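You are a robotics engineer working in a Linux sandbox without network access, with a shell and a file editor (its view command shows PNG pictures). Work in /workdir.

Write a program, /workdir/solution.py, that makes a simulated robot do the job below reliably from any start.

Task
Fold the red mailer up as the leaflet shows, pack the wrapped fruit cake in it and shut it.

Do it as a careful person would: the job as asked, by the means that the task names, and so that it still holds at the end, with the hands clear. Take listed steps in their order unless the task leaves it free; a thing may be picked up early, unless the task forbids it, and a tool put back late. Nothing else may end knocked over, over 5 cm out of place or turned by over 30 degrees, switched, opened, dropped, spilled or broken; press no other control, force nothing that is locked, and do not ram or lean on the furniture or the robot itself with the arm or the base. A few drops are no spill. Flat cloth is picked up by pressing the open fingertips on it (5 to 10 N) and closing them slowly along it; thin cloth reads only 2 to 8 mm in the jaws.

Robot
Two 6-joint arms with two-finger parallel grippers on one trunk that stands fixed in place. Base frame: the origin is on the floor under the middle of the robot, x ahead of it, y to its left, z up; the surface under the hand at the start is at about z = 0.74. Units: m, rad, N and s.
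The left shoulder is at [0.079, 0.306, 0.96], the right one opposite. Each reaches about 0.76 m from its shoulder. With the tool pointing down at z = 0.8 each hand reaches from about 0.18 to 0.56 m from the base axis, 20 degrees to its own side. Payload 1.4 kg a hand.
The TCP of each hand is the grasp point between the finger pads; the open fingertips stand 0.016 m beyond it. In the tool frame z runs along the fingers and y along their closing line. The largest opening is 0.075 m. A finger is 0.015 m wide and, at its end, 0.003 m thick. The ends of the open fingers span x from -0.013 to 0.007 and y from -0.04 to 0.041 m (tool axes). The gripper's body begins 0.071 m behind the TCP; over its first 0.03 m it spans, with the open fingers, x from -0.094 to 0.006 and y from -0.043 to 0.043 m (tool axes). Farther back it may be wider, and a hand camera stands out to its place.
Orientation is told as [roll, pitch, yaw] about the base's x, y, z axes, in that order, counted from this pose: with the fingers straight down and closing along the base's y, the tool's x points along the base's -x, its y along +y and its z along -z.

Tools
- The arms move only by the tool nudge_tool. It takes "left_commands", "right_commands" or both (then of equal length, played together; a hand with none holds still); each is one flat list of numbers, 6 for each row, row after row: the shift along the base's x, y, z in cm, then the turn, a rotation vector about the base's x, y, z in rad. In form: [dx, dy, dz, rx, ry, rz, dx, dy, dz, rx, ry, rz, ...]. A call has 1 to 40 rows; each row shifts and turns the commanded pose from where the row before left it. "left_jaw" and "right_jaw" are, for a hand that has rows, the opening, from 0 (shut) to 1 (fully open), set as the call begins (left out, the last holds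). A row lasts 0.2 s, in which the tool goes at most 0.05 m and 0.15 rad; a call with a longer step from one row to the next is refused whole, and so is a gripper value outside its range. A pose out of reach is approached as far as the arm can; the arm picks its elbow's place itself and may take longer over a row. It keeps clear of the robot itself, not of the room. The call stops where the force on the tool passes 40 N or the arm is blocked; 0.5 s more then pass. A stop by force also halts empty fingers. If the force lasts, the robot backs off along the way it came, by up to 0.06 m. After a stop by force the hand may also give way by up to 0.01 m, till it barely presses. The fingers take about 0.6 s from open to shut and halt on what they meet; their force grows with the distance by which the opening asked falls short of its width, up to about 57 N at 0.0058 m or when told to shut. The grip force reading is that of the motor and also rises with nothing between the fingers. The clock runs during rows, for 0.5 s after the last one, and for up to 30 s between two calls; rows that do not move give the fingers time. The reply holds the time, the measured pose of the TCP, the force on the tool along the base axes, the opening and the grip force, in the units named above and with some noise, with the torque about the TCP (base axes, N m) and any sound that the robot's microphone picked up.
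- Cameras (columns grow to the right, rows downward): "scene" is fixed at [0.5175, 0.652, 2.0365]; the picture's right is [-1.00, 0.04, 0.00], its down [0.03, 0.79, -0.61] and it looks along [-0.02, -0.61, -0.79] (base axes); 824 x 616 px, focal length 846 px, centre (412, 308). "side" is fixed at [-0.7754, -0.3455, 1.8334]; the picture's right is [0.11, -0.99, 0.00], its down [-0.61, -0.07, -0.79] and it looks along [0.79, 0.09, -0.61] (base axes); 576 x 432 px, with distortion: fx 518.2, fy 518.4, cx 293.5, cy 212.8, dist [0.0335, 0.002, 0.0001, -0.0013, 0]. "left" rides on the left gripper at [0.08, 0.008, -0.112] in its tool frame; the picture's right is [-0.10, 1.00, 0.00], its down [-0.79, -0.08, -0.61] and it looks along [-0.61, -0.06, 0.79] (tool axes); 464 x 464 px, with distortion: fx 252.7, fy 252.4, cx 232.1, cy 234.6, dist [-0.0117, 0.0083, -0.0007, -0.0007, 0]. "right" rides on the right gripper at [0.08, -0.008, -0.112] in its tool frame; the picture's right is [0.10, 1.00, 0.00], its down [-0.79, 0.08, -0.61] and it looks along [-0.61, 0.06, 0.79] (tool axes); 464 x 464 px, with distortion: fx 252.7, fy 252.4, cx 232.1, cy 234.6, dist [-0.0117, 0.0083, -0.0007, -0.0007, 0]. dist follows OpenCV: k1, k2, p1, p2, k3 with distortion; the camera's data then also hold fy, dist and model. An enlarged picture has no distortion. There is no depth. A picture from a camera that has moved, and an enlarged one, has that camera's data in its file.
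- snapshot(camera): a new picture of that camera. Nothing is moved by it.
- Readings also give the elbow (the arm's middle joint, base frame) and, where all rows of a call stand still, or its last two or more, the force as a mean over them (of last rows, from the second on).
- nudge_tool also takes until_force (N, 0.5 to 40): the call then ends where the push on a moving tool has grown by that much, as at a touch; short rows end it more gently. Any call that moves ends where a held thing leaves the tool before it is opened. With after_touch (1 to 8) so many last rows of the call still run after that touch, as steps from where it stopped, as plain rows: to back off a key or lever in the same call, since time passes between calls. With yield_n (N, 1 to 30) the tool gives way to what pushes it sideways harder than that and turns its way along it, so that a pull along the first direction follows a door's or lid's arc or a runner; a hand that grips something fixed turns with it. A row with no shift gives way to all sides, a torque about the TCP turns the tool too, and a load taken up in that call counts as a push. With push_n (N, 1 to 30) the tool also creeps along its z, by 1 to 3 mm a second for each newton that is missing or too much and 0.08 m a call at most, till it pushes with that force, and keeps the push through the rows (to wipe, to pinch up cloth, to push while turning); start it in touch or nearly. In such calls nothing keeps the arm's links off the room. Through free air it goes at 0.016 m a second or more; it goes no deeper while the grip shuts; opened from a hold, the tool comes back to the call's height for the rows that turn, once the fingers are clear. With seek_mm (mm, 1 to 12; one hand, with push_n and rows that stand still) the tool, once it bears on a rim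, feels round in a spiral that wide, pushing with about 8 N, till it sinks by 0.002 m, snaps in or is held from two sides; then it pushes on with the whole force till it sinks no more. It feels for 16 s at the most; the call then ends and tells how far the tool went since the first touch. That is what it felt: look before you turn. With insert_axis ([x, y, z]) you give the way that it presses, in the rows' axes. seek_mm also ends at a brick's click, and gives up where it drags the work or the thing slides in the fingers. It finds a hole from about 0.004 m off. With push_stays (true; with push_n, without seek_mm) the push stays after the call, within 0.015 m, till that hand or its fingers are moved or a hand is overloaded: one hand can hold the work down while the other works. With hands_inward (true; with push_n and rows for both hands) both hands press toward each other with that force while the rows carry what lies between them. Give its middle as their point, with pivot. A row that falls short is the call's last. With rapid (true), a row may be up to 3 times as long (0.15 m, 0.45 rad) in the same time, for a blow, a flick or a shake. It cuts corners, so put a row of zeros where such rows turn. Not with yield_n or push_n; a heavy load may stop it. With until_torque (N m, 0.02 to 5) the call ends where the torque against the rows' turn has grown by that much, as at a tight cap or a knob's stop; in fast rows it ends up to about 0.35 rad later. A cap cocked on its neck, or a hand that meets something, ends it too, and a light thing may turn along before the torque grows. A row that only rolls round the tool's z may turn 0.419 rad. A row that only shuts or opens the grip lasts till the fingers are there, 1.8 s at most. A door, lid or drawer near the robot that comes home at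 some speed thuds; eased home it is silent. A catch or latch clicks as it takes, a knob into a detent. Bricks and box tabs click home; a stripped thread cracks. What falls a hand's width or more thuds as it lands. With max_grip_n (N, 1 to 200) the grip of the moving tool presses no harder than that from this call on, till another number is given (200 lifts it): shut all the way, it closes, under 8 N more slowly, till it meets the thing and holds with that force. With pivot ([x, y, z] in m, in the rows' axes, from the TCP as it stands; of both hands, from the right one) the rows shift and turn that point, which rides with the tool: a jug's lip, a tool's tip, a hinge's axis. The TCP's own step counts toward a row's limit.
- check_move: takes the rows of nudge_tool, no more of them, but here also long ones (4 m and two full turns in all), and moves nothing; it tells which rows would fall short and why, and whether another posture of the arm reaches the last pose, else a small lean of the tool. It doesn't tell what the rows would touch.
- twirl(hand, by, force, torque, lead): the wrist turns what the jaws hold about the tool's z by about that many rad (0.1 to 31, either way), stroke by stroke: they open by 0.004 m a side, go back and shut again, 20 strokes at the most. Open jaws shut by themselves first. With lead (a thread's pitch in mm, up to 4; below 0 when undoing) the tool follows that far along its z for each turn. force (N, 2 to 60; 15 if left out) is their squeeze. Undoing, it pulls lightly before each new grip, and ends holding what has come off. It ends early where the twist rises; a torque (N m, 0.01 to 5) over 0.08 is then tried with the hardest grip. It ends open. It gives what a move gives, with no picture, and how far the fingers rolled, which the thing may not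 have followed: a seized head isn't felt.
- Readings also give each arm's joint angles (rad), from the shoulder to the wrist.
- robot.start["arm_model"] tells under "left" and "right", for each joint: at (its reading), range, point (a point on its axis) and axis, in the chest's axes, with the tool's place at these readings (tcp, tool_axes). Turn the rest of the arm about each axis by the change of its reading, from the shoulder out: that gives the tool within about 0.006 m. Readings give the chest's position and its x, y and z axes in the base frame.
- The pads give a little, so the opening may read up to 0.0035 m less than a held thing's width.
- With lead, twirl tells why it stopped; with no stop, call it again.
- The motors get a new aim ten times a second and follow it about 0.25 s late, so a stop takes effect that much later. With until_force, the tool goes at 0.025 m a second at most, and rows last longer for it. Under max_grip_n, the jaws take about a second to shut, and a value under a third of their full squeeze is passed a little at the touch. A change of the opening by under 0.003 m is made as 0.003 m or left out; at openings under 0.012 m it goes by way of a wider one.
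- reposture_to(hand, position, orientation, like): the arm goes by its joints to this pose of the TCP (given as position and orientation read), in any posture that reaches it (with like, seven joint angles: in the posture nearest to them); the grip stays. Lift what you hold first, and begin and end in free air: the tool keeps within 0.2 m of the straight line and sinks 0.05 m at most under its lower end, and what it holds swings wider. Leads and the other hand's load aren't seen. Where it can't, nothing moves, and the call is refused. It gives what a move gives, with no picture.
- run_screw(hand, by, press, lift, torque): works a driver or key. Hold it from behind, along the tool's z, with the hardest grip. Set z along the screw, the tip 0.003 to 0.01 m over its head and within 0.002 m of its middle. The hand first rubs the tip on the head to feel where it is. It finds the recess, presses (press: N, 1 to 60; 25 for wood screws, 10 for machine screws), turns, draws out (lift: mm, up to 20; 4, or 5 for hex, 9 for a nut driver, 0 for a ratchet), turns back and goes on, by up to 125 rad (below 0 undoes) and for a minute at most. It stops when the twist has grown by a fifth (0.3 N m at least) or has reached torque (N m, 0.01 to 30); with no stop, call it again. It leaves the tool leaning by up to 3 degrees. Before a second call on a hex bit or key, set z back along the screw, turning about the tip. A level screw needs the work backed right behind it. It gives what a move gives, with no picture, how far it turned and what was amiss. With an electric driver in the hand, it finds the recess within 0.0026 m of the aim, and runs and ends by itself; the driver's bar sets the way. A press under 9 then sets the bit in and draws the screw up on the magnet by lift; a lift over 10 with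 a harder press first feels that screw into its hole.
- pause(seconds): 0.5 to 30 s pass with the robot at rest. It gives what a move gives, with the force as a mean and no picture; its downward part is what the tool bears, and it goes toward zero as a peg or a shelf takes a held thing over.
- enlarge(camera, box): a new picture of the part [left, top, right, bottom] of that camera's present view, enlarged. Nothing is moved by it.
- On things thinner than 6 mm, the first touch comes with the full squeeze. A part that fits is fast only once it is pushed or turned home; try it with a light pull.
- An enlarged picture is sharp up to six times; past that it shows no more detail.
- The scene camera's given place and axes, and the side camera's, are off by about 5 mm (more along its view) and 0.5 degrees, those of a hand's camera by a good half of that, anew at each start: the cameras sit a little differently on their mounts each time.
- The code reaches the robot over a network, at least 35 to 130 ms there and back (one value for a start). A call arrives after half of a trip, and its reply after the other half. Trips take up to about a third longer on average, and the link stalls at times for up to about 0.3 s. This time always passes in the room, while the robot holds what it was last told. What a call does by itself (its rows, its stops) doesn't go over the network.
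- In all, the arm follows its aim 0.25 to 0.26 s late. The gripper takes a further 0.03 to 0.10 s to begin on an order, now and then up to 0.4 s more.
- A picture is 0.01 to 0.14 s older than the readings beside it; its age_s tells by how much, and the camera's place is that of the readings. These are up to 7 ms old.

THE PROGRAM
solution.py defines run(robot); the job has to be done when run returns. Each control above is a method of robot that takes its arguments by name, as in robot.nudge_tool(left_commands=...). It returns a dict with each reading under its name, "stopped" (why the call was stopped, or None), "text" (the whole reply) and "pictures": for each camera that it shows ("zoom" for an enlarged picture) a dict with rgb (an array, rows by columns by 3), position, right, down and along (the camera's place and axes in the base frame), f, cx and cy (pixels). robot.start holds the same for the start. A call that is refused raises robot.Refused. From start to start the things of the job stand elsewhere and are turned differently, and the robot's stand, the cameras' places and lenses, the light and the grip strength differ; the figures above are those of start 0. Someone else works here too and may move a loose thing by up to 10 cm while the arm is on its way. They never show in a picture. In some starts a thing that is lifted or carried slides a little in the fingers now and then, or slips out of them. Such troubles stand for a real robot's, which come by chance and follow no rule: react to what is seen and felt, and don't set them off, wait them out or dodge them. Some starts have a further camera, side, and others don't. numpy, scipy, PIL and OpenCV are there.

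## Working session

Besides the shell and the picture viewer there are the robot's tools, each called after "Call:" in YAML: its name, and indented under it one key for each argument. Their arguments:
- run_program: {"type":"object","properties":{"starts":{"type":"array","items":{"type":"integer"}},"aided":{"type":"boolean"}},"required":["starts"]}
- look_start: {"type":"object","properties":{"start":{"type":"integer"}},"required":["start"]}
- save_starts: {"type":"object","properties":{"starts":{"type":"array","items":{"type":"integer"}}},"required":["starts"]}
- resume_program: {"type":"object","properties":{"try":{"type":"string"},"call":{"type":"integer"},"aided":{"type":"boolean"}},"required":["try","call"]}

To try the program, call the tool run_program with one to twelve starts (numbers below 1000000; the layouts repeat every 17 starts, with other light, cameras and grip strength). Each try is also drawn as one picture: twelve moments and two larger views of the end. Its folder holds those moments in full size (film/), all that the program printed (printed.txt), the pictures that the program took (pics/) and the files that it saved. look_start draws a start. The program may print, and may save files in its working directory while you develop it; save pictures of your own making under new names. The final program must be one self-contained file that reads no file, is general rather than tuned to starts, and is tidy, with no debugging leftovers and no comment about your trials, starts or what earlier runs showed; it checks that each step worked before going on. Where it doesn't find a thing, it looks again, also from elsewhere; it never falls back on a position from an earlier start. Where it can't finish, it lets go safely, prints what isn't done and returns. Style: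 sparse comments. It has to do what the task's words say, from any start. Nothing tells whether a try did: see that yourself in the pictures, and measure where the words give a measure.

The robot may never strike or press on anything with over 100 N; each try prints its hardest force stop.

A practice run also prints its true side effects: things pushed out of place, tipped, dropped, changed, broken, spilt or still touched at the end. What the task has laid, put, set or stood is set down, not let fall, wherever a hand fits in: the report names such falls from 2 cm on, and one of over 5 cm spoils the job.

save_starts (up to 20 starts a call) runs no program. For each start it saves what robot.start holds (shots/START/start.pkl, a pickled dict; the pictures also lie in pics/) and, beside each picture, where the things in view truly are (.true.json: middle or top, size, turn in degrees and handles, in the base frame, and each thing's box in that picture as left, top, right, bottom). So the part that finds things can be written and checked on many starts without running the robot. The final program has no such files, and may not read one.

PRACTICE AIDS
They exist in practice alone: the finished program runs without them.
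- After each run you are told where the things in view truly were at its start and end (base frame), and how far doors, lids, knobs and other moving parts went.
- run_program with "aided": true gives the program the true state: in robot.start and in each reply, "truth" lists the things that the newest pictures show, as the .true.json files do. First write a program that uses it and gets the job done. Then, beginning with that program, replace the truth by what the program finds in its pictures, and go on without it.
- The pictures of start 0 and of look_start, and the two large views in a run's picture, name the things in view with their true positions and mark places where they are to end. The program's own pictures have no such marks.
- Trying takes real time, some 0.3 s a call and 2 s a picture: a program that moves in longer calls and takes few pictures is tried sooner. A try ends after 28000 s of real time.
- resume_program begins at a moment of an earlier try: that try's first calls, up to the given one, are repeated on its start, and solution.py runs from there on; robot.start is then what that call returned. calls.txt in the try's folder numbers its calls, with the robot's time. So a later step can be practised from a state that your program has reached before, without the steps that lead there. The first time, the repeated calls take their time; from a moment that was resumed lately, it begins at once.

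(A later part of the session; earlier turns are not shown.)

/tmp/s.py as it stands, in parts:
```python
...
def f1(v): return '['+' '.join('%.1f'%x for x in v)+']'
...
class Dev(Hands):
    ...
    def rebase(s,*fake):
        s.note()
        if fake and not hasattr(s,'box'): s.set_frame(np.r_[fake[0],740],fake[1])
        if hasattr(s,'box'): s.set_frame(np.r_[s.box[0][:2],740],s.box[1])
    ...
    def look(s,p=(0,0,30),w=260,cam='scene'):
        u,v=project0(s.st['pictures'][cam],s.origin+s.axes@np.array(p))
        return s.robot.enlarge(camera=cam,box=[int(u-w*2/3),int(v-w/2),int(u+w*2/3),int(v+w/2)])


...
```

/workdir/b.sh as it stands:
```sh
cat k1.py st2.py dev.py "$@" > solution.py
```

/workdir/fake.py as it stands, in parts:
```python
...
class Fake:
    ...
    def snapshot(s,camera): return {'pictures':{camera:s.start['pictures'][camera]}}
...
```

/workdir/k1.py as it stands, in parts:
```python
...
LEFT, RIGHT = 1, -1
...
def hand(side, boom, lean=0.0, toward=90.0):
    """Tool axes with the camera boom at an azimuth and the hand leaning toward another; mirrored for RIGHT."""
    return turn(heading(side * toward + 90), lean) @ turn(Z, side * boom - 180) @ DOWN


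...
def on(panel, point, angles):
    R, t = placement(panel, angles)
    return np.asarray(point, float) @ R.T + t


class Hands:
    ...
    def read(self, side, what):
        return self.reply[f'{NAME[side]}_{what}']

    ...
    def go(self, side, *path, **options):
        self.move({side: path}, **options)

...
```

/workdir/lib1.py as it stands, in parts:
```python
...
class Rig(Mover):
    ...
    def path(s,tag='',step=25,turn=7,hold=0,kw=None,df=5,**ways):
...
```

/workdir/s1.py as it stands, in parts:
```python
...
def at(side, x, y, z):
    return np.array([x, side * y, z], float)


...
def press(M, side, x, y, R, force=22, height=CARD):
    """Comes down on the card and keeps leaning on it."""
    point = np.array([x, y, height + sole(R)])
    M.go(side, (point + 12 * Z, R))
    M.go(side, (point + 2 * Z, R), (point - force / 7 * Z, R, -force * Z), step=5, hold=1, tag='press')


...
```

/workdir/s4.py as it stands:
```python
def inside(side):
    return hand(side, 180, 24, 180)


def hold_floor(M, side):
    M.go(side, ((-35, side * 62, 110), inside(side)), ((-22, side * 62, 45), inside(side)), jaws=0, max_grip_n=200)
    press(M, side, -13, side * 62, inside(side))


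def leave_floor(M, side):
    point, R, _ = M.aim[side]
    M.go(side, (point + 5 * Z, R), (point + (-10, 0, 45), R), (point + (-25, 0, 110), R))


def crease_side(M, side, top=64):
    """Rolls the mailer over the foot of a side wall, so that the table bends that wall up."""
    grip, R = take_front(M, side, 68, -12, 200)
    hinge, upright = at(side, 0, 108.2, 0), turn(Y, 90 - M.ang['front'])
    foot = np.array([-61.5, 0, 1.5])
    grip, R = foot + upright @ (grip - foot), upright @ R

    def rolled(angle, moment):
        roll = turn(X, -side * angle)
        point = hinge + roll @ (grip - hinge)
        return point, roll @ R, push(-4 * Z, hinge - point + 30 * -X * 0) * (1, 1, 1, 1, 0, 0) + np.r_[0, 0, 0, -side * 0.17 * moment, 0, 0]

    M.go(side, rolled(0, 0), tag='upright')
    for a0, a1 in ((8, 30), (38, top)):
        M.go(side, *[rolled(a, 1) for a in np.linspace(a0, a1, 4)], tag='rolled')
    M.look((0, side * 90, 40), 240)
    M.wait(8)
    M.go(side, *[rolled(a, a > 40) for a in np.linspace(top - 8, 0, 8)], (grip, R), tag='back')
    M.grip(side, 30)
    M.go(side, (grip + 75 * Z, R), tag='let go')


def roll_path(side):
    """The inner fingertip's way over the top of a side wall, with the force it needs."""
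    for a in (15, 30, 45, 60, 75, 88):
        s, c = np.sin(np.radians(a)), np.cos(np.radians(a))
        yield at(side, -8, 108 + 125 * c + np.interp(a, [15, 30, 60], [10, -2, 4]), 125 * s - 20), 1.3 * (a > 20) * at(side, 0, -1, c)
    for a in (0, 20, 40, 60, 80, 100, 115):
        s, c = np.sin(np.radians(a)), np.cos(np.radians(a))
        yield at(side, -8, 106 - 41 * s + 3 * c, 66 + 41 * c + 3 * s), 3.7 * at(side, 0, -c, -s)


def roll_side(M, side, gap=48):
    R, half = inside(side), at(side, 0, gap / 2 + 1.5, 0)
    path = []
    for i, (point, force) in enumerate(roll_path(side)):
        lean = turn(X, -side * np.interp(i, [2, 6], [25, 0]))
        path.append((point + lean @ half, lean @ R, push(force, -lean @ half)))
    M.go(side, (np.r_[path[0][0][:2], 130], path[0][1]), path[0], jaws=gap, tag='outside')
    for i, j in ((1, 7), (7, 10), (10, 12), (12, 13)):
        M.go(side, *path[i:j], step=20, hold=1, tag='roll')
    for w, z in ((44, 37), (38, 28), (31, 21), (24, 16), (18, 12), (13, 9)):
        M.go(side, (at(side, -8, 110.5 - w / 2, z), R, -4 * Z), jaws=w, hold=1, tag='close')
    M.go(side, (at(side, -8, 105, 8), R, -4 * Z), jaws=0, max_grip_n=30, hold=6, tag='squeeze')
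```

Call:
resume_program:
  try: "047_start2"
  call: 106
  aided: true

```text
start 2: the program ran to its end; ended at 305 s after 12 calls; force stops 0; side effects: cake box is still touched; picture: runs/048_start2/film.png
truly, at the start (base frame, m): red mailer middle [0.37, -0.065, 0.741], turned -117.0 degrees; wrapped fruit cake middle [0.632, 0.167, 0.759], turned 20.0 degrees; red mailer inside top [0.374, -0.066, 0.743], turned -117.0 degrees; red mailer left front ear middle [0.35, 0.095, 0.741], turned to -0.0 degrees (shut 90.0, open 0.0); red mailer right outer wall middle [0.306, -0.189, 0.741], turned to 0.0 degrees (shut 90.0, open 0.0); red mailer right front ear middle [0.228, -0.14, 0.741], turned to -0.0 degrees (shut 90.0, open 0.0); red mailer right wall top middle [0.29, -0.22, 0.741], turned to 0.0 degrees (shut 90.0, open 0.0); red mailer front wall middle [0.288, -0.022, 0.741], turned to 0.0 degrees (shut 90.0, open 0.0); red mailer right inner wall middle [0.275, -0.25, 0.741], turned to 0.0 degrees (shut 90.0, open 0.0); red mailer right back ear middle [0.391, -0.224, 0.741], turned to 0.0 degrees (shut 90.0, open 0.0); red mailer left outer wall middle [0.435, 0.06, 0.741], turned to 0.0 degrees (shut 90.0, open 0.0); red mailer left wall top middle [0.451, 0.091, 0.741], turned to 0.0 degrees (shut 90.0, open 0.0); red mailer back wall middle [0.453, -0.107, 0.741], turned to -0.0 degrees (shut 90.0, open 0.0); red mailer left inner wall middle [0.466, 0.121, 0.741], turned to 0.0 degrees (shut 90.0, open 0.0); red mailer right lid wing middle [0.48, -0.256, 0.741], turned to 0.0 degrees (shut 90.0, open 0.0); red mailer lid middle [0.534, -0.149, 0.741], turned to -0.0 degrees (shut 90.0, open 0.0)
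truly, at the end (base frame, m): red mailer middle [0.391, 0.066, 0.741], turned -99.0 degrees; wrapped fruit cake middle [0.613, 0.366, 0.759], turned 0.0 degrees; red mailer inside top [0.395, 0.065, 0.743], turned -99.0 degrees; red mailer left outer wall middle [0.407, 0.173, 0.773], turned to 89.7 degrees (shut 90.0, open 0.0); red mailer left front ear middle [0.37, 0.175, 0.774], turned to 89.5 degrees (shut 90.0, open 0.0); red mailer left inner wall middle [0.406, 0.166, 0.775], turned to 101.7 degrees (shut 90.0, open 0.0); red mailer left wall top middle [0.407, 0.17, 0.805], turned to 77.5 degrees (shut 90.0, open 0.0); red mailer right front ear middle [0.339, -0.034, 0.774], turned to 85.8 degrees (shut 90.0, open 0.0); red mailer left back ear middle [0.443, 0.164, 0.774], turned to 89.5 degrees (shut 90.0, open 0.0); red mailer front wall middle [0.328, 0.075, 0.773], turned to 84.8 degrees (shut 90.0, open 0.0); red mailer right back ear middle [0.411, -0.048, 0.774], turned to 80.9 degrees (shut 90.0, open 0.0); red mailer right outer wall middle [0.37, -0.073, 0.745], turned to 6.1 degrees (shut 90.0, open 0.0); red mailer back wall middle [0.454, 0.056, 0.773], turned to 85.9 degrees (shut 90.0, open 0.0); red mailer right wall top middle [0.365, -0.107, 0.749], turned to -0.4 degrees (shut 90.0, open 0.0); red mailer left lid wing middle [0.478, 0.174, 0.865], turned to 0.1 degrees (shut 90.0, open 0.0); red mailer right inner wall middle [0.36, -0.141, 0.752], turned to -0.0 degrees (shut 90.0, open 0.0)
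truly, parts that move: red mailer left front ear turns from 90 (shut) to 0 (open) degrees: -0 at the start, -0 to 90.1 on the way, 89.5 at the end; red mailer right outer wall turns from 90 (shut) to 0 (open) degrees: 0 at the start, 0 to 6.1 on the way, 6.1 at the end; red mailer right front ear turns from 90 (shut) to 0 (open) degrees: -0 at the start, -0 to 85.8 on the way, 85.8 at the end; red mailer right wall top turns from 90 (shut) to 0 (open) degrees: 0 at the start, -0.4 to 0 on the way, -0.4 at the end; red mailer front wall turns from 90 (shut) to 0 (open) degrees: 0 at the start, 0 to 85.9 on the way, 84.8 at the end; red mailer right inner wall turns from 90 (shut) to 0 (open) degrees: 0 at the start, 0 to 0 on the way, -0 at the end; red mailer right back ear turns from 90 (shut) to 0 (open) degrees: 0 at the start, 0 to 81 on the way, 80.9 at the end; red mailer left outer wall turns from 90 (shut) to 0 (open) degrees: 0 at the start, 0 to 90.4 on the way, 89.7 at the end
close l[-8 98 21] e[0 -1 1] F[-3 0 16] w22.7/9 box[0 0 1] 0/0 Li=65 Lo=89 Lfe=90 Lr=96 Rfe=86 Lbe=90 fr=86 Rbe=81 Ro=6 ba=86
   89.2 96.1 65.4 tab [32.0 81.3 3.6]
close l[-7 98 21] e[1 -3 2] F[-4 1 21] w19.8/17 Li=80 Lr=85
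   89.9 85.1 79.8 tab [32.0 84.9 3.4]
close l[-8 99 21] e[0 -4 2] F[-4 0 21] w16.6/22 Li=92 Lr=77
   90.0 77.1 91.8 tab [32.0 89.3 3.3]
squeeze7 l[-7 100 20] e[1 -5 2] F[-3 -1 16] w17.3/9 Li=90 Lr=79
   89.1 79.0 90.1 tab [32.0 89.5 3.3]
squeeze12 l[-7 100 20] e[1 -5 2] F[-3 -1 16] w17.3/9
   89.1 78.8 90.4 tab [32.0 89.7 3.3]
squeeze20 l[-7 101 21] e[1 -4 2] F[-3 0 15] w16.0/16 Li=94 Lr=76
   89.5 76.0 94.2 tab [32.0 90.8 3.3]
squeeze30 l[-7 104 20] e[1 -1 2] F[-4 0 17] w8.8/28 Li=110 Lr=70
   89.9 70.2 109.9 tab [32.0 102.0 2.9]
ease l[-15 104 13] e[-7 -1 -5] F[0 -1 1] w13.0/1
   89.9 69.4 109.2 tab [32.0 100.4 3.0]
again l[-16 103 12] e[-8 -2 -6] F[1 -1 2] w9.9/1 Li=106 Lr=74
   89.8 74.3 105.8 tab [32.0 101.9 2.4]
ease l[-17 104 12] e[-9 -1 -6] F[0 -1 -1] w13.0/1 Li=104
   89.7 75.5 103.8 tab [32.0 100.9 2.3]
again l[-18 104 12] e[-10 -1 -7] F[0 -1 0] w10.2/0 Lr=77
   89.7 77.4 102.8 tab [32.0 101.9 2.1]
let go l[-14 108 16] e[-6 3 -4] F[1 0 -1] w30.2/0 Li=102
```

```bash
cd /workdir && tail -2 runs/048_start2/calls.txt
cat > x3.py <<'E'


def run(robot):
    M = Dev(robot, (370, -50), 0)
    M.rebase((391, 66), -8)
    s = side = LEFT; R = inside(s)
    def st():
        a = M.ang; print('   %.1f %.1f %.1f' % tuple(a.get((k, s), 0) for k in ('outer', 'rim', 'inner')), 'tab', f1(on(('inner', s), (32, 242, 1.5), a)))
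    print(M.reply['text'])
    M.go(s, (at(s, -8, 105, 85), R)); st()
    M.go(s, (at(s, -5, 102.5, 78), R), jaws=0, max_grip_n=200, hold=3, tag='over')
    for f in (0, 5, 10, 15, 22):
        M.go(s, (at(s, -5, 102.5, 68), R, -f * Z), step=5, hold=2, tag='press'); st()
    M.go(s, (at(s, -5, 102.5, 90), R), tag='off'); st()
    M.look((0, 90, 40), 200)
    robot.snapshot(camera='left')
E
sh b.sh s1.py s2.py s3.py s4.py x3.py; python3 fake.py 2 | tail -3
```

```text
117 303.4 s nudge_tool
118 305.2 s nudge_tool
   0.0 0.0 0.0 tab [32.0 242.0 1.5]
off l[-5 103 90] e[0 0 0] F[0 0 1] w65.0/0
   0.0 0.0 0.0 tab [32.0 242.0 1.5]
```

Call:
resume_program:
  try: "048_start2"
  call: 118
  aided: true

```text
start 2: the program ran to its end; ended at 317 s after 10 calls; force stops 0; side effects: cake box is still touched; picture: runs/049_start2/film.png
truly, at the start (base frame, m): red mailer middle [0.37, -0.065, 0.741], turned -117.0 degrees; wrapped fruit cake middle [0.632, 0.167, 0.759], turned 20.0 degrees; red mailer inside top [0.374, -0.066, 0.743], turned -117.0 degrees; red mailer left front ear middle [0.35, 0.095, 0.741], turned to -0.0 degrees (shut 90.0, open 0.0); red mailer right outer wall middle [0.306, -0.189, 0.741], turned to 0.0 degrees (shut 90.0, open 0.0); red mailer right front ear middle [0.228, -0.14, 0.741], turned to -0.0 degrees (shut 90.0, open 0.0); red mailer right wall top middle [0.29, -0.22, 0.741], turned to 0.0 degrees (shut 90.0, open 0.0); red mailer front wall middle [0.288, -0.022, 0.741], turned to 0.0 degrees (shut 90.0, open 0.0); red mailer right inner wall middle [0.275, -0.25, 0.741], turned to 0.0 degrees (shut 90.0, open 0.0); red mailer right back ear middle [0.391, -0.224, 0.741], turned to 0.0 degrees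 (shut 90.0, open 0.0); red mailer left outer wall middle [0.435, 0.06, 0.741], turned to 0.0 degrees (shut 90.0, open 0.0); red mailer left wall top middle [0.451, 0.091, 0.741], turned to 0.0 degrees (shut 90.0, open 0.0); red mailer back wall middle [0.453, -0.107, 0.741], turned to -0.0 degrees (shut 90.0, open 0.0); red mailer left inner wall middle [0.466, 0.121, 0.741], turned to 0.0 degrees (shut 90.0, open 0.0); red mailer right lid wing middle [0.48, -0.256, 0.741], turned to 0.0 degrees (shut 90.0, open 0.0); red mailer lid middle [0.534, -0.149, 0.741], turned to -0.0 degrees (shut 90.0, open 0.0)
truly, at the end (base frame, m): red mailer middle [0.391, 0.066, 0.741], turned -99.0 degrees; wrapped fruit cake middle [0.613, 0.366, 0.759], turned 0.0 degrees; red mailer inside top [0.395, 0.065, 0.743], turned -99.0 degrees; red mailer left wall top middle [0.407, 0.17, 0.805], turned to 80.5 degrees (shut 90.0, open 0.0); red mailer right front ear middle [0.34, -0.035, 0.773], turned to 85.8 degrees (shut 90.0, open 0.0); red mailer left inner wall middle [0.406, 0.166, 0.775], turned to 98.8 degrees (shut 90.0, open 0.0); red mailer front wall middle [0.329, 0.075, 0.773], turned to 87.9 degrees (shut 90.0, open 0.0); red mailer right back ear middle [0.41, -0.047, 0.773], turned to 80.9 degrees (shut 90.0, open 0.0); red mailer left outer wall middle [0.407, 0.173, 0.773], turned to 89.6 degrees (shut 90.0, open 0.0); red mailer left lid wing middle [0.473, 0.175, 0.865], turned to 0.1 degrees (shut 90.0, open 0.0); red mailer left front ear middle [0.372, 0.175, 0.773], turned to 89.5 degrees (shut 90.0, open 0.0); red mailer right outer wall middle [0.37, -0.072, 0.745], turned to 6.2 degrees (shut 90.0, open 0.0); red mailer back wall middle [0.453,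 0.057, 0.773], turned to 88.0 degrees (shut 90.0, open 0.0); red mailer right wall top middle [0.365, -0.107, 0.749], turned to -0.4 degrees (shut 90.0, open 0.0); red mailer lid middle [0.456, 0.056, 0.864], turned to 0.8 degrees (shut 90.0, open 0.0); red mailer right inner wall middle [0.36, -0.14, 0.752], turned to -0.0 degrees (shut 90.0, open 0.0)
truly, parts that move: red mailer left front ear turns from 90 (shut) to 0 (open) degrees: -0 at the start, -0 to 90 on the way, 89.5 at the end; red mailer right outer wall turns from 90 (shut) to 0 (open) degrees: 0 at the start, 0 to 6.2 on the way, 6.2 at the end; red mailer right front ear turns from 90 (shut) to 0 (open) degrees: -0 at the start, -0 to 85.8 on the way, 85.8 at the end; red mailer right wall top turns from 90 (shut) to 0 (open) degrees: 0 at the start, -0.4 to 0 on the way, -0.4 at the end; red mailer front wall turns from 90 (shut) to 0 (open) degrees: 0 at the start, 0 to 87.9 on the way, 87.9 at the end; red mailer right inner wall turns from 90 (shut) to 0 (open) degrees: 0 at the start, 0 to 0 on the way, -0 at the end; red mailer right back ear turns from 90 (shut) to 0 (open) degrees: 0 at the start, 0 to 81 on the way, 80.9 at the end; red mailer left outer wall turns from 90 (shut) to 0 (open) degrees: 0 at the start, 0 to 90 on the way, 89.6 at the end
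t: 305.2
left_position: [0.3919, 0.1782, 0.7721]
left_orientation: [0.051, -0.384, -0.248]
left_ft_force: [0.5, 0.0, -0.5]
left_mean force: [0.61, -0.37, -0.62]
left_torque: [0.0, 0.01, -0.02]
left_opening: 0.0302
left_grasp_force: 0.0
left_joint angles: [0.384, 0.454, 0.0, 2.187, 0.126, 1.672, 0.127]
left_elbow: [0.1859, 0.249, 1.1969]
right_position: [0.3534, 0.0149, 0.7576]
right_orientation: [0.038, -0.394, -0.171]
right_ft_force: [-1.4, -0.8, 25.9]
right_mean force: [-1.46, -0.81, 26.14]
right_torque: [-0.08, 0.04, -0.01]
right_opening: 0.0
right_grasp_force: 43.0
right_joint angles: [0.86, 0.733, 0.0, 1.747, 0.415, 1.885, 0.984]
right_elbow: [0.1879, -0.151, 1.1558]
left joints allow a turn about the tool's z of: [1.047, -1.92]
chest position: [-0.0003, -0.0, 0.9599]
chest axes: [[1.0, 0.0, 0.0003], [0.0, 1.0, 0.0], [-0.0003, 0.0, 1.0]]
   89.7 77.5 101.7 tab [32.0 100.8 2.1]
over l[-3 103 78] e[2 0 0] F[-1 1 0] w0.0/40 box[0 0 1] 0/0 Lo=90 Lfe=90 Li=102 Lr=78 Rfe=86 fr=85 Rbe=81 Ro=6 ba=86
press l[-4 103 69] e[1 0 1] F[0 0 1] w0.0/40
   89.7 77.5 101.7 tab [32.0 100.8 2.1]
press l[-8 103 66] e[-3 1 -2] F[-1 0 1] w0.0/39
   89.6 77.7 101.5 tab [32.0 100.8 2.1]
press l[-8 103 65] e[-3 1 -3] F[1 0 7] w0.0/39 Li=99 Lr=80 fr=87 ba=88 <heard: click, click>
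   89.6 80.5 98.8 tab [32.0 100.8 1.8]
press l[-9 104 64] e[-4 1 -4] F[0 0 11] w0.0/40
   89.6 80.5 98.8 tab [32.0 100.8 1.8]
press l[-9 103 63] e[-4 1 -5] F[-1 0 17] w0.0/39
   89.7 80.5 98.8 tab [32.0 100.8 1.7]
off l[-4 102 91] e[1 0 1] F[-1 1 -1] w0.0/40
   89.6 80.5 98.8 tab [32.0 100.8 1.8]
```

```bash
cd /workdir
python3 - <<'E'
s=open('s4.py').read()
i=s.index("    for i, j in ((1, 7)")
s=s[:i]+'''    M.go(side, *path[1:], step=20, tag='roll')
    for w, z in ((44, 37), (36, 28), (26, 25), (18, 26)):
        M.go(side, (at(side, -8, 110.5 - w / 2, z), R), jaws=w, tag='close')
    M.go(side, (at(side, -8, 105, 26), R), jaws=0, max_grip_n=35, hold=5, tag='squeeze'); st(M, side)
    M.go(side, (at(side, -8, 105, 26), R), jaws=13, max_grip_n=200, hold=1, tag='ease'); st(M, side)
    M.go(side, (at(side, -8, 105, 26), R), (at(side, -8, 105, 12), R, -2 * Z), jaws=9.5, step=3, tag='slide'); st(M, side)
    M.go(side, (at(side, -8, 105, 12), R), (at(side, -8, 105, 90), R), jaws=26, tag='up'); st(M, side)
    M.go(side, (at(side, -3, 102.5, 80), R), jaws=0, hold=2)
    M.go(side, (at(side, -3, 102.5, 69), R), (at(side, -3, 102.5, 67), R, -16 * Z), step=5, hold=2, tag='click'); st(M, side)
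    M.go(side, (at(side, -3, 102.5, 72), R), (at(side, -25, 102.5, 120), R), tag='off')


def st(M, s):
    a = M.ang; print('   %.1f %.1f %.1f' % tuple(a.get((k, s), 0) for k in ('outer', 'rim', 'inner')), 'tab', f1(on(('inner', s), (32, s * 242, 1.5), a)))
'''
s=s.replace("    M.look((0, side * 90, 40), 240)\n","")
open('s4.py','w').write(s)
E
tail -1 runs/049_start2/calls.txt
cat > x3.py <<'E'


def run(robot):
    M = Dev(robot, (370, -50), 0)
    M.rebase((391, 66), -8)
    if not hasattr(M, 'box'): M.ang.update(back=90, front=85)
    s = RIGHT
    M.go(LEFT, ((-40, 200, 140), None))
    leave_floor(M, RIGHT)
    M.go(s, (at(s, -70, 120, 130), hand(s, 100)))
    M.rebase()
    crease_side(M, s)
    M.go(s, (at(s, -40, 220, 140), inside(s)))
    M.rebase()
    hold_floor(M, -s)
    roll_side(M, s)
    leave_floor(M, -s)
E
sh b.sh s1.py s2.py s3.py s4.py x3.py; python3 fake.py 2 | tail -3
```

```text
128 316.7 s snapshot
TROUBLE None the right hand cannot reach [ -63. -214.  281.] r[-53 -214 236] e[0 0 0] F[0 0 -1] w75.0/0 ba=90 fr=85Traceback (most recent call last):
  File "/workdir/fake.py", line 27, in <module>
    runpy.run_path('/workdir/solution.py')['run'](Fake(int(sys.argv[1]) if sys.argv[1:] else 2))
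    ~~~~~~~~~~~~~~~~~~~~~~~~~~~~~~~~~~~~~~~~~~~~~^^^^^^^^^^^^^^^^^^^^^^^^^^^^^^^^^^^^^^^^^^^^^^^
  File "/workdir/solution.py", line 563, in run
    leave_floor(M, RIGHT)
    ~~~~~~~~~~~^^^^^^^^^^
  File "/workdir/solution.py", line 500, in leave_floor
    M.go(side, (point + 5 * Z, R), (point + (-10, 0, 45), R), (point + (-25, 0, 110), R))
    ~~~~^^^^^^^^^^^^^^^^^^^^^^^^^^^^^^^^^^^^^^^^^^^^^^^^^^^^^^^^^^^^^^^^^^^^^^^^^^^^^^^^^
  File "/workdir/solution.py", line 244, in go
    self.move({side: path}, **options)
    ~~~~~~~~~^^^^^^^^^^^^^^^^^^^^^^^^^
  File "/workdir/solution.py", line 285, in move
    try: Hands.move(s,paths,**k)
         ~~~~~~~~~~^^^^^^^^^^^^^
  File "/workdir/solution.py", line 226, in move
    plans = {s: self.rows(s, path, step) for s, path in paths.items()}
                ~~~~~~~~~^^^^^^^^^^^^^^^
  File "/workdir/solution.py", line 214, in rows
    for f, q in self.postures(side, (p0, R0), (p, R), count):
                ~~~~~~~~~~~~~^^^^^^^^^^^^^^^^^^^^^^^^^^^^^^^
  File "/workdir/solution.py", line 201, in postures
    raise Trouble(f'the {NAME[side]} hand cannot reach {np.round(p)}')
<run_path>.Trouble: the right hand cannot reach [ -63. -214.  281.]
```

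```bash
cd /workdir && sed -i 's/^    leave_floor(M, RIGHT)$/    if hasattr(M, "box"): leave_floor(M, RIGHT); M.sync()/' x3.py && sh b.sh s1.py s2.py s3.py s4.py x3.py; python3 fake.py 2 | tail -3
```

```text
click r[-17 -111 55] e[-14 -9 -12] F[0 0 -1] w0.0/0
   0.0 0.0 0.0 tab [32.0 -242.0 1.5]
off r[-25 -102 120] e[0 0 0] F[0 0 -1] w0.0/0
```

Call:
resume_program:
  try: "049_start2"
  call: 128
  aided: true

```text
start 2: the program crashed; ended at 358 s after 18 calls; force stops 1, the hardest at 45 N; side effects: cake box is still touched; picture: runs/050_start2/film.png
truly, at the start (base frame, m): red mailer middle [0.37, -0.065, 0.741], turned -117.0 degrees; wrapped fruit cake middle [0.632, 0.167, 0.759], turned 20.0 degrees; red mailer inside top [0.374, -0.066, 0.743], turned -117.0 degrees; red mailer left front ear middle [0.35, 0.095, 0.741], turned to -0.0 degrees (shut 90.0, open 0.0); red mailer right outer wall middle [0.306, -0.189, 0.741], turned to 0.0 degrees (shut 90.0, open 0.0); red mailer right front ear middle [0.228, -0.14, 0.741], turned to -0.0 degrees (shut 90.0, open 0.0); red mailer right wall top middle [0.29, -0.22, 0.741], turned to 0.0 degrees (shut 90.0, open 0.0); red mailer front wall middle [0.288, -0.022, 0.741], turned to 0.0 degrees (shut 90.0, open 0.0); red mailer right inner wall middle [0.275, -0.25, 0.741], turned to 0.0 degrees (shut 90.0, open 0.0); red mailer right back ear middle [0.391, -0.224, 0.741], turned to 0.0 degrees (shut 90.0, open 0.0); red mailer left outer wall middle [0.435, 0.06, 0.741], turned to 0.0 degrees (shut 90.0, open 0.0); red mailer left wall top middle [0.451, 0.091, 0.741], turned to 0.0 degrees (shut 90.0, open 0.0); red mailer back wall middle [0.453, -0.107, 0.741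], turned to -0.0 degrees (shut 90.0, open 0.0); red mailer left inner wall middle [0.466, 0.121, 0.741], turned to 0.0 degrees (shut 90.0, open 0.0); red mailer right lid wing middle [0.48, -0.256, 0.741], turned to 0.0 degrees (shut 90.0, open 0.0); red mailer lid middle [0.534, -0.149, 0.741], turned to -0.0 degrees (shut 90.0, open 0.0)
truly, at the end (base frame, m): red mailer middle [0.389, 0.066, 0.741], turned -99.0 degrees; wrapped fruit cake middle [0.613, 0.366, 0.759], turned 0.0 degrees; red mailer inside top [0.392, 0.065, 0.743], turned -99.0 degrees; red mailer left front ear middle [0.371, 0.175, 0.771], turned to 89.6 degrees (shut 90.0, open 0.0); red mailer left inner wall middle [0.404, 0.166, 0.775], turned to 98.7 degrees (shut 90.0, open 0.0); red mailer left outer wall middle [0.405, 0.173, 0.773], turned to 89.6 degrees (shut 90.0, open 0.0); red mailer left wall top middle [0.405, 0.17, 0.805], turned to 80.5 degrees (shut 90.0, open 0.0); red mailer front wall middle [0.328, 0.075, 0.773], turned to 90.6 degrees (shut 90.0, open 0.0); red mailer right inner wall middle [0.359, -0.124, 0.798], turned to -0.0 degrees (shut 90.0, open 0.0); red mailer right wall top middle [0.363, -0.096, 0.779], turned to -0.0 degrees (shut 90.0, open 0.0); red mailer back wall middle [0.45, 0.056, 0.773], turned to 88.0 degrees (shut 90.0, open 0.0); red mailer right outer wall middle [0.368, -0.067, 0.759], turned to 33.8 degrees (shut 90.0, open 0.0); red mailer left lid wing middle [0.471, 0.175, 0.865], turned to 0.1 degrees (shut 90.0, open 0.0); red mailer lid middle [0.453, 0.056, 0.864], turned to 0.6 degrees (shut 90.0, open 0.0); red mailer right front ear middle [0.339, -0.035, 0.771], turned to 86.2 degrees (shut 90.0, open 0.0); red mailer right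 back ear middle [0.407, -0.047, 0.773], turned to 82.2 degrees (shut 90.0, open 0.0)
truly, parts that move: red mailer left front ear turns from 90 (shut) to 0 (open) degrees: -0 at the start, -0 to 89.6 on the way, 89.6 at the end; red mailer right outer wall turns from 90 (shut) to 0 (open) degrees: 0 at the start, 0 to 64.9 on the way, 33.8 at the end; red mailer right front ear turns from 90 (shut) to 0 (open) degrees: -0 at the start, -0 to 88.5 on the way, 86.2 at the end; red mailer right wall top turns from 90 (shut) to 0 (open) degrees: 0 at the start, -0.4 to 0 on the way, -0 at the end; red mailer front wall turns from 90 (shut) to 0 (open) degrees: 0 at the start, 0 to 91.2 on the way, 90.6 at the end; red mailer right inner wall turns from 90 (shut) to 0 (open) degrees: 0 at the start, 0 to 0 on the way, -0 at the end; red mailer right back ear turns from 90 (shut) to 0 (open) degrees: 0 at the start, 0 to 87 on the way, 82.2 at the end; red mailer left outer wall turns from 90 (shut) to 0 (open) degrees: 0 at the start, 0 to 89.7 on the way, 89.6 at the end
gripped r[-65 -66 28] e[-3 2 2] F[0 1 0] w2.1/56 box[-2 0 2] 0/0 Lr=80 Rfe=86 Li=99 fr=88 Rbe=81 Lo=90 Lfe=90 Ro=6 Lbe=90 ba=88
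upright r[-65 -65 27] e[-3 3 2] F[0 -2 2] w2.1/56
rolled r[-62 -83 46] e[-1 4 4] F[-1 1 11] w1.9/56 box[-2 -14 55] 0/30 fr=90 Ro=30
rolled r[-61 -109 53] e[1 4 5] F[-1 -3 9] w1.9/56 box[-1 -59 99] -1/65 Rfe=88 Rbe=87 Ro=65
back r[-64 -66 28] e[-3 2 3] F[0 -2 0] w1.9/56 box[-3 1 2] 0/0 Rfe=86 Rbe=82 Ro=34
let go r[-63 -66 101] e[-1 2 0] F[-1 -3 1] w30.1/0 box[-3 1 1] 0/0
press l[-23 64 -1] e[-10 2 -3] F[-3 1 28] w0.0/40 box[1 0 1] 0/0
TROUBLE outside stopped in row 8 (right hand): the force on the tool passed its limit at 45 N (the readings are from after the stop); the commanded pose is now the measured one r[-11 -260 14] e[0 0 0] F[-1 -4 9] w48.0/0
Traceback (most recent call last):
  File "solution.py", line 570, in run
    roll_side(M, s)
    ~~~~~~~~~^^^^^^
  File "solution.py", line 540, in roll_side
    M.go(side, (np.r_[path[0][0][:2], 130], path[0][1]), path[0], jaws=gap, tag='outside')
    ~~~~^^^^^^^^^^^^^^^^^^^^^^^^^^^^^^^^^^^^^^^^^^^^^^^^^^^^^^^^^^^^^^^^^^^^^^^^^^^^^^^^^^
  File "solution.py", line 244, in go
    self.move({side: path}, **options)
    ~~~~~~~~~^^^^^^^^^^^^^^^^^^^^^^^^^
  File "solution.py", line 285, in move
    try: Hands.move(s,paths,**k)
         ~~~~~~~~~~^^^^^^^^^^^^^
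  File "solution.py", line 241, in move
    raise Trouble(self.reply['stopped'] or 'an arm fell short of its aim')
<run_path>.Trouble: stopped in row 8 (right hand): the force on the tool passed its limit at 45 N (the readings are from after the stop); the commanded pose is now the measured one
```

```bash
cd /workdir && python3 - <<'E'
s=open('s4.py').read()
s=s.replace("for a in (15, 30, 45, 60, 75, 88):","for a in (25, 35, 47, 60, 75, 88):").replace("np.interp(a, [15, 30, 60], [10, -2, 4]), 125 * s - 20), 1.3 * (a > 20)","np.interp(a, [25, 35, 60], [14, 0, 4]), 125 * s - 20), 1.3 * (a > 30)")
open('s4.py','w').write(s)
E
tail -8 runs/050_start2/calls.txt
cat > x3.py <<'E'


def run(robot):
    M = Dev(robot, (370, -50), 0)
    M.rebase((391, 66), -8)
    if not hasattr(M, 'box'): M.ang.update(back=90, front=85)
    s = RIGHT
    hold_floor(M, -s)
    roll_side(M, s)
    leave_floor(M, -s)
    M.look((0, 0, 40), 300)
E
sh b.sh s1.py s2.py s3.py s4.py x3.py; python3 fake.py 2 | tail -3
```

```text
139 343.8 s nudge_tool
140 345.6 s nudge_tool
141 346.9 s nudge_tool
142 350.1 s nudge_tool
143 352.0 s nudge_tool
144 352.8 s nudge_tool
145 355.2 s nudge_tool
146 357.7 s nudge_tool
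click r[-17 -111 55] e[-14 -9 -12] F[0 0 -1] w0.0/0
   0.0 0.0 0.0 tab [32.0 -242.0 1.5]
off r[-25 -102 120] e[0 0 0] F[0 0 -1] w0.0/0
```

Call:
resume_program:
  try: "050_start2"
  call: 142
  aided: true

```text
start 2: the program crashed; ended at 371 s after 12 calls; force stops 1, the hardest at 40 N; side effects: cake box is still touched; cake box right side is still touched; cake box right inner is still touched; picture: runs/051_start2/film.png
truly, at the start (base frame, m): red mailer middle [0.37, -0.065, 0.741], turned -117.0 degrees; wrapped fruit cake middle [0.632, 0.167, 0.759], turned 20.0 degrees; red mailer inside top [0.374, -0.066, 0.743], turned -117.0 degrees; red mailer left front ear middle [0.35, 0.095, 0.741], turned to -0.0 degrees (shut 90.0, open 0.0); red mailer right outer wall middle [0.306, -0.189, 0.741], turned to 0.0 degrees (shut 90.0, open 0.0); red mailer right front ear middle [0.228, -0.14, 0.741], turned to -0.0 degrees (shut 90.0, open 0.0); red mailer right wall top middle [0.29, -0.22, 0.741], turned to 0.0 degrees (shut 90.0, open 0.0); red mailer front wall middle [0.288, -0.022, 0.741], turned to 0.0 degrees (shut 90.0, open 0.0); red mailer right inner wall middle [0.275, -0.25, 0.741], turned to 0.0 degrees (shut 90.0, open 0.0); red mailer right back ear middle [0.391, -0.224, 0.741], turned to 0.0 degrees (shut 90.0, open 0.0); red mailer left outer wall middle [0.435, 0.06, 0.741], turned to 0.0 degrees (shut 90.0, open 0.0); red mailer left wall top middle [0.451, 0.091, 0.741], turned to 0.0 degrees (shut 90.0, open 0.0); red mailer back wall middle [0.453, -0.107, 0.741], turned to -0.0 degrees (shut 90.0, open 0.0); red mailer left inner wall middle [0.466, 0.121, 0.741], turned to 0.0 degrees (shut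 90.0, open 0.0); red mailer right lid wing middle [0.48, -0.256, 0.741], turned to 0.0 degrees (shut 90.0, open 0.0); red mailer lid middle [0.534, -0.149, 0.741], turned to -0.0 degrees (shut 90.0, open 0.0)
truly, at the end (base frame, m): red mailer middle [0.389, 0.065, 0.742], turned -99.0 degrees; wrapped fruit cake middle [0.613, 0.366, 0.759], turned 0.0 degrees; red mailer inside top [0.393, 0.065, 0.743], turned -99.0 degrees; red mailer right inner wall middle [0.373, -0.035, 0.775], turned to 106.0 degrees (shut 90.0, open 0.0); red mailer right outer wall middle [0.372, -0.042, 0.773], turned to 89.8 degrees (shut 90.0, open 0.0); red mailer right wall top middle [0.372, -0.038, 0.806], turned to 74.2 degrees (shut 90.0, open 0.0); red mailer right front ear middle [0.338, -0.033, 0.773], turned to 89.6 degrees (shut 90.0, open 0.0); red mailer left front ear middle [0.371, 0.175, 0.772], turned to 89.5 degrees (shut 90.0, open 0.0); red mailer left inner wall middle [0.405, 0.165, 0.775], turned to 98.7 degrees (shut 90.0, open 0.0); red mailer right back ear middle [0.407, -0.044, 0.773], turned to 89.6 degrees (shut 90.0, open 0.0); red mailer left outer wall middle [0.406, 0.172, 0.773], turned to 89.6 degrees (shut 90.0, open 0.0); red mailer left wall top middle [0.406, 0.169, 0.805], turned to 80.6 degrees (shut 90.0, open 0.0); red mailer left back ear middle [0.44, 0.164, 0.773], turned to 89.5 degrees (shut 90.0, open 0.0); red mailer front wall middle [0.327, 0.075, 0.773], turned to 88.4 degrees (shut 90.0, open 0.0); red mailer back wall middle [0.451, 0.055, 0.773], turned to 87.7 degrees (shut 90.0, open 0.0); red mailer right lid wing middle [0.435, -0.064, 0.865], turned to 0.5 degrees (shut 90.0, open 0.0)
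truly, parts that move: red mailer left front ear turns from 90 (shut) to 0 (open) degrees: -0 at the start, -0 to 89.6 on the way, 89.5 at the end; red mailer right outer wall turns from 90 (shut) to 0 (open) degrees: 0 at the start, 0 to 90.4 on the way, 89.8 at the end; red mailer right front ear turns from 90 (shut) to 0 (open) degrees: -0 at the start, -0 to 90 on the way, 89.6 at the end; red mailer right wall top turns from 90 (shut) to 0 (open) degrees: 0 at the start, -0.4 to 99.6 on the way, 74.2 at the end; red mailer front wall turns from 90 (shut) to 0 (open) degrees: 0 at the start, 0 to 91.2 on the way, 88.4 at the end; red mailer right inner wall turns from 90 (shut) to 0 (open) degrees: 0 at the start, 0 to 106 on the way, 106 at the end; red mailer right back ear turns from 90 (shut) to 0 (open) degrees: 0 at the start, 0 to 90 on the way, 89.6 at the end; red mailer left outer wall turns from 90 (shut) to 0 (open) degrees: 0 at the start, 0 to 89.6 on the way, 89.6 at the end
press l[-22 64 -1] e[-9 2 -3] F[-4 1 29] w0.0/40 box[1 0 1] 0/0 Lr=80 Lfe=90 Lo=90 Ro=34 Rfe=86 Li=99 Rbe=82 fr=91 ba=88
outside r[-7 -258 21] e[1 0 -1] F[1 0 1] w48.0/0
roll r[-6 -98 53] e[2 -5 1] F[1 0 4] w48.0/0 Ri=18 Rr=100 Ro=90 Rfe=90 Rbe=90
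close r[-4 -87 40] e[4 2 3] F[-1 0 3] w44.2/0 Ri=28
close r[-4 -91 32] e[4 1 4] F[-1 -1 5] w34.2/1 Ri=44
close r[-4 -97 28] e[4 1 3] F[0 0 2] w24.5/1 Ri=59
close r[-4 -99 28] e[4 3 2] F[-2 -2 3] w19.8/18 Ri=77 Rr=87
squeeze r[-4 -100 28] e[4 5 2] F[0 -1 6] w16.6/29 Ri=90 Rr=78
   90.2 78.2 89.6 tab [32.0 -88.1 3.3]
ease r[-4 -100 29] e[4 5 3] F[-1 -2 1] w15.8/25 Ri=94 Rr=76
   90.4 75.6 93.5 tab [32.0 -89.6 3.3]
TROUBLE slide stopped in row 2 (left hand): the force on the tool passed its limit at 40 N (the readings are from after the stop); the commanded pose is now the measured one r[-5 -104 29] e[0 0 0] F[0 -1 -2] w8.6/40 box[1 -1 2] 0/0 Ri=106 fr=88
Traceback (most recent call last):
  File "solution.py", line 563, in run
    roll_side(M, s)
    ~~~~~~~~~^^^^^^
  File "solution.py", line 546, in roll_side
    M.go(side, (at(side, -8, 105, 26), R), (at(side, -8, 105, 12), R, -2 * Z), jaws=9.5, step=3, tag='slide'); st(M, side)
    ~~~~^^^^^^^^^^^^^^^^^^^^^^^^^^^^^^^^^^^^^^^^^^^^^^^^^^^^^^^^^^^^^^^^^^^^^^^^^^^^^^^^^^^^^^^^^^^^^^^^^^^^^
  File "solution.py", line 244, in go
    self.move({side: path}, **options)
    ~~~~~~~~~^^^^^^^^^^^^^^^^^^^^^^^^^
  File "solution.py", line 285, in move
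    try: Hands.move(s,paths,**k)
         ~~~~~~~~~~^^^^^^^^^^^^^
  File "solution.py", line 241, in move
    raise Trouble(self.reply['stopped'] or 'an arm fell short of its aim')
<run_path>.Trouble: stopped in row 2 (left hand): the force on the tool passed its limit at 40 N (the readings are from after the stop); the commanded pose is now the measured one
```

```bash
cd /workdir && python3 - <<'E'
s=open('s4.py').read()
i=s.index("    for w, z in ((44, 37)"); j=s.index("    M.go(side, (at(side, -8, 105, 12), R), (at(side, -8, 105, 90)")
s=s[:i]+'''    for w, z in ((44, 35), (37, 22), (29, 17)):
        M.go(side, (at(side, -8, 110.5 - w / 2, z), R), jaws=w, tag='close')
    M.go(side, (at(side, -8, 104, 19), R), jaws=0, hold=3, tag='squeeze'); st(M, side)
    M.go(side, (at(side, -8, 105, 19), R), jaws=13, hold=1, tag='ease'); st(M, side)
    M.go(side, (at(side, -8, 105, 19), R), (at(side, -8, 105, 12), R), jaws=9.5, step=3, tag='slide'); st(M, side)
'''+s[j:]
s=s.replace("press(M, side, -13, side * 62, inside(side))","press(M, side, -10, side * 62, inside(side), 12)")
open('s4.py','w').write(s)
E
sh b.sh s1.py s2.py s3.py s4.py x3.py; python3 fake.py 2 | tail -3
```

```text
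click r[-17 -111 55] e[-14 -9 -12] F[0 0 -1] w0.0/0
   0.0 0.0 0.0 tab [32.0 -242.0 1.5]
off r[-25 -102 120] e[0 0 0] F[0 0 -1] w0.0/0
```

Call:
resume_program:
  try: "050_start2"
  call: 142
  aided: true

```text
start 2: the program ran to its end; ended at 377 s after 17 calls; force stops 0; side effects: none; picture: runs/052_start2/film.png
truly, at the start (base frame, m): red mailer middle [0.37, -0.065, 0.741], turned -117.0 degrees; wrapped fruit cake middle [0.632, 0.167, 0.759], turned 20.0 degrees; red mailer inside top [0.374, -0.066, 0.743], turned -117.0 degrees; red mailer left front ear middle [0.35, 0.095, 0.741], turned to -0.0 degrees (shut 90.0, open 0.0); red mailer right outer wall middle [0.306, -0.189, 0.741], turned to 0.0 degrees (shut 90.0, open 0.0); red mailer right front ear middle [0.228, -0.14, 0.741], turned to -0.0 degrees (shut 90.0, open 0.0); red mailer right wall top middle [0.29, -0.22, 0.741], turned to 0.0 degrees (shut 90.0, open 0.0); red mailer front wall middle [0.288, -0.022, 0.741], turned to 0.0 degrees (shut 90.0, open 0.0); red mailer right inner wall middle [0.275, -0.25, 0.741], turned to 0.0 degrees (shut 90.0, open 0.0); red mailer right back ear middle [0.391, -0.224, 0.741], turned to 0.0 degrees (shut 90.0, open 0.0); red mailer left outer wall middle [0.435, 0.06, 0.741], turned to 0.0 degrees (shut 90.0, open 0.0); red mailer left wall top middle [0.451, 0.091, 0.741], turned to 0.0 degrees (shut 90.0, open 0.0); red mailer back wall middle [0.453, -0.107, 0.741], turned to -0.0 degrees (shut 90.0, open 0.0); red mailer left inner wall middle [0.466, 0.121, 0.741], turned to 0.0 degrees (shut 90.0, open 0.0); red mailer right lid wing middle [0.48, -0.256, 0.741], turned to 0.0 degrees (shut 90.0, open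 0.0); red mailer lid middle [0.534, -0.149, 0.741], turned to -0.0 degrees (shut 90.0, open 0.0)
truly, at the end (base frame, m): red mailer middle [0.389, 0.066, 0.741], turned -99.0 degrees; wrapped fruit cake middle [0.613, 0.366, 0.759], turned 0.0 degrees; red mailer inside top [0.393, 0.065, 0.743], turned -99.0 degrees; red mailer right wall top middle [0.373, -0.038, 0.806], turned to 69.4 degrees (shut 90.0, open 0.0); red mailer left wall top middle [0.405, 0.17, 0.805], turned to 80.5 degrees (shut 90.0, open 0.0); red mailer right lid wing middle [0.435, -0.063, 0.865], turned to 0.5 degrees (shut 90.0, open 0.0); red mailer right front ear middle [0.339, -0.033, 0.771], turned to 89.6 degrees (shut 90.0, open 0.0); red mailer right inner wall middle [0.373, -0.034, 0.776], turned to 109.1 degrees (shut 90.0, open 0.0); red mailer right outer wall middle [0.372, -0.041, 0.773], turned to 89.9 degrees (shut 90.0, open 0.0); red mailer left inner wall middle [0.405, 0.166, 0.775], turned to 98.7 degrees (shut 90.0, open 0.0); red mailer left outer wall middle [0.406, 0.173, 0.773], turned to 89.6 degrees (shut 90.0, open 0.0); red mailer front wall middle [0.329, 0.075, 0.773], turned to 90.6 degrees (shut 90.0, open 0.0); red mailer left lid wing middle [0.472, 0.175, 0.865], turned to 0.1 degrees (shut 90.0, open 0.0); red mailer lid middle [0.454, 0.056, 0.864], turned to 0.7 degrees (shut 90.0, open 0.0); red mailer left back ear middle [0.44, 0.164, 0.773], turned to 89.5 degrees (shut 90.0, open 0.0); red mailer tuck flap middle [0.455, 0.055, 0.952], turned to 1.1 degrees (shut 90.0, open 0.0)
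truly, parts that move: red mailer left front ear turns from 90 (shut) to 0 (open) degrees: -0 at the start, -0 to -0 on the way, -0 at the end; red mailer right outer wall turns from 90 (shut) to 0 (open) degrees: 0 at the start, 0 to 90.3 on the way, 89.9 at the end; red mailer right front ear turns from 90 (shut) to 0 (open) degrees: -0 at the start, -0 to 89.9 on the way, 89.6 at the end; red mailer right wall top turns from 90 (shut) to 0 (open) degrees: 0 at the start, 0 to 99.5 on the way, 69.4 at the end; red mailer front wall turns from 90 (shut) to 0 (open) degrees: 0 at the start, 0 to 90.7 on the way, 90.6 at the end; red mailer right inner wall turns from 90 (shut) to 0 (open) degrees: 0 at the start, 0 to 109.3 on the way, 109.1 at the end; red mailer right back ear turns from 90 (shut) to 0 (open) degrees: 0 at the start, 0 to 89.9 on the way, 89.6 at the end; red mailer left outer wall turns from 90 (shut) to 0 (open) degrees: 0 at the start, 0 to 89.6 on the way, 89.6 at the end
press l[-16 63 2] e[-6 1 -1] F[-2 1 15] w0.0/40 box[0 0 1] 0/0 Lr=80 Lo=90 Ro=34 Rfe=86 Li=99 Lbe=90 Rbe=82 fr=91 ba=88
outside r[-7 -258 21] e[1 1 -1] F[0 0 1] w48.0/0 box[1 0 1] 0/0
roll r[-7 -98 53] e[1 -5 1] F[1 0 4] w48.0/0 Ri=18 Rr=100 Ro=90 Rfe=90 Rbe=90
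close r[-5 -86 36] e[3 2 1] F[0 1 3] w44.2/0 Ri=30
close r[-3 -90 24] e[5 2 2] F[0 0 3] w37.0/1 Ri=48
close r[-4 -95 20] e[4 1 3] F[0 0 2] w27.4/1 Ri=60
squeeze r[-5 -104 21] e[3 0 2] F[1 0 4] w8.3/56 Ri=109 Rr=71
   89.9 71.1 109.1 tab [32.0 -102.1 2.8]
ease r[-5 -105 20] e[3 0 1] F[0 0 0] w13.4/0 Rr=69
   89.9 69.4 109.1 tab [32.0 -100.3 3.0]
slide r[-5 -104 17] e[3 1 5] F[-1 -2 10] w10.2/7
   89.9 69.4 109.3 tab [32.0 -100.5 3.0]
up r[-7 -106 87] e[1 -1 -3] F[0 1 -1] w26.1/0
   89.9 69.4 109.3 tab [32.0 -100.5 3.0]
click r[-3 -103 67] e[0 0 0] F[-2 -2 24] w0.0/42
   89.9 69.5 109.1 tab [32.0 -100.4 3.0]
off r[-26 -103 120] e[-1 0 0] F[1 1 -1] w0.0/41
```

```bash
cd /workdir && python3 - <<'E'
s=open('s4.py').read()
i=s.index("    M.go(side, (at(side, -8, 105, 19), R), jaws=13"); j=s.index("    M.go(side, (at(side, -8, 105, 12), R), (at(side, -8, 105, 90)")
s=s[:i]+'''    M.go(side, (at(side, -8, 105, 19), R), jaws=0, max_grip_n=5, hold=3, tag='ease'); st(M, side)
    M.go(side, (at(side, -8, 105, 11), R, -6 * Z), step=2, hold=2, tag='slide'); st(M, side)
'''+s[j:]
s=s.replace("jaws=26, tag='up')","jaws=26, max_grip_n=200, tag='up')").replace("-16 * Z), step=5","-11 * Z), step=5")
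open('s4.py','w').write(s)
E
sh b.sh s1.py s2.py s3.py s4.py x3.py; python3 fake.py 2 | tail -3
```

```text
click r[-12 -108 58] e[-9 -6 -9] F[0 0 -1] w0.0/0
   0.0 0.0 0.0 tab [32.0 -242.0 1.5]
off r[-25 -102 120] e[0 0 0] F[0 0 -1] w0.0/0
```

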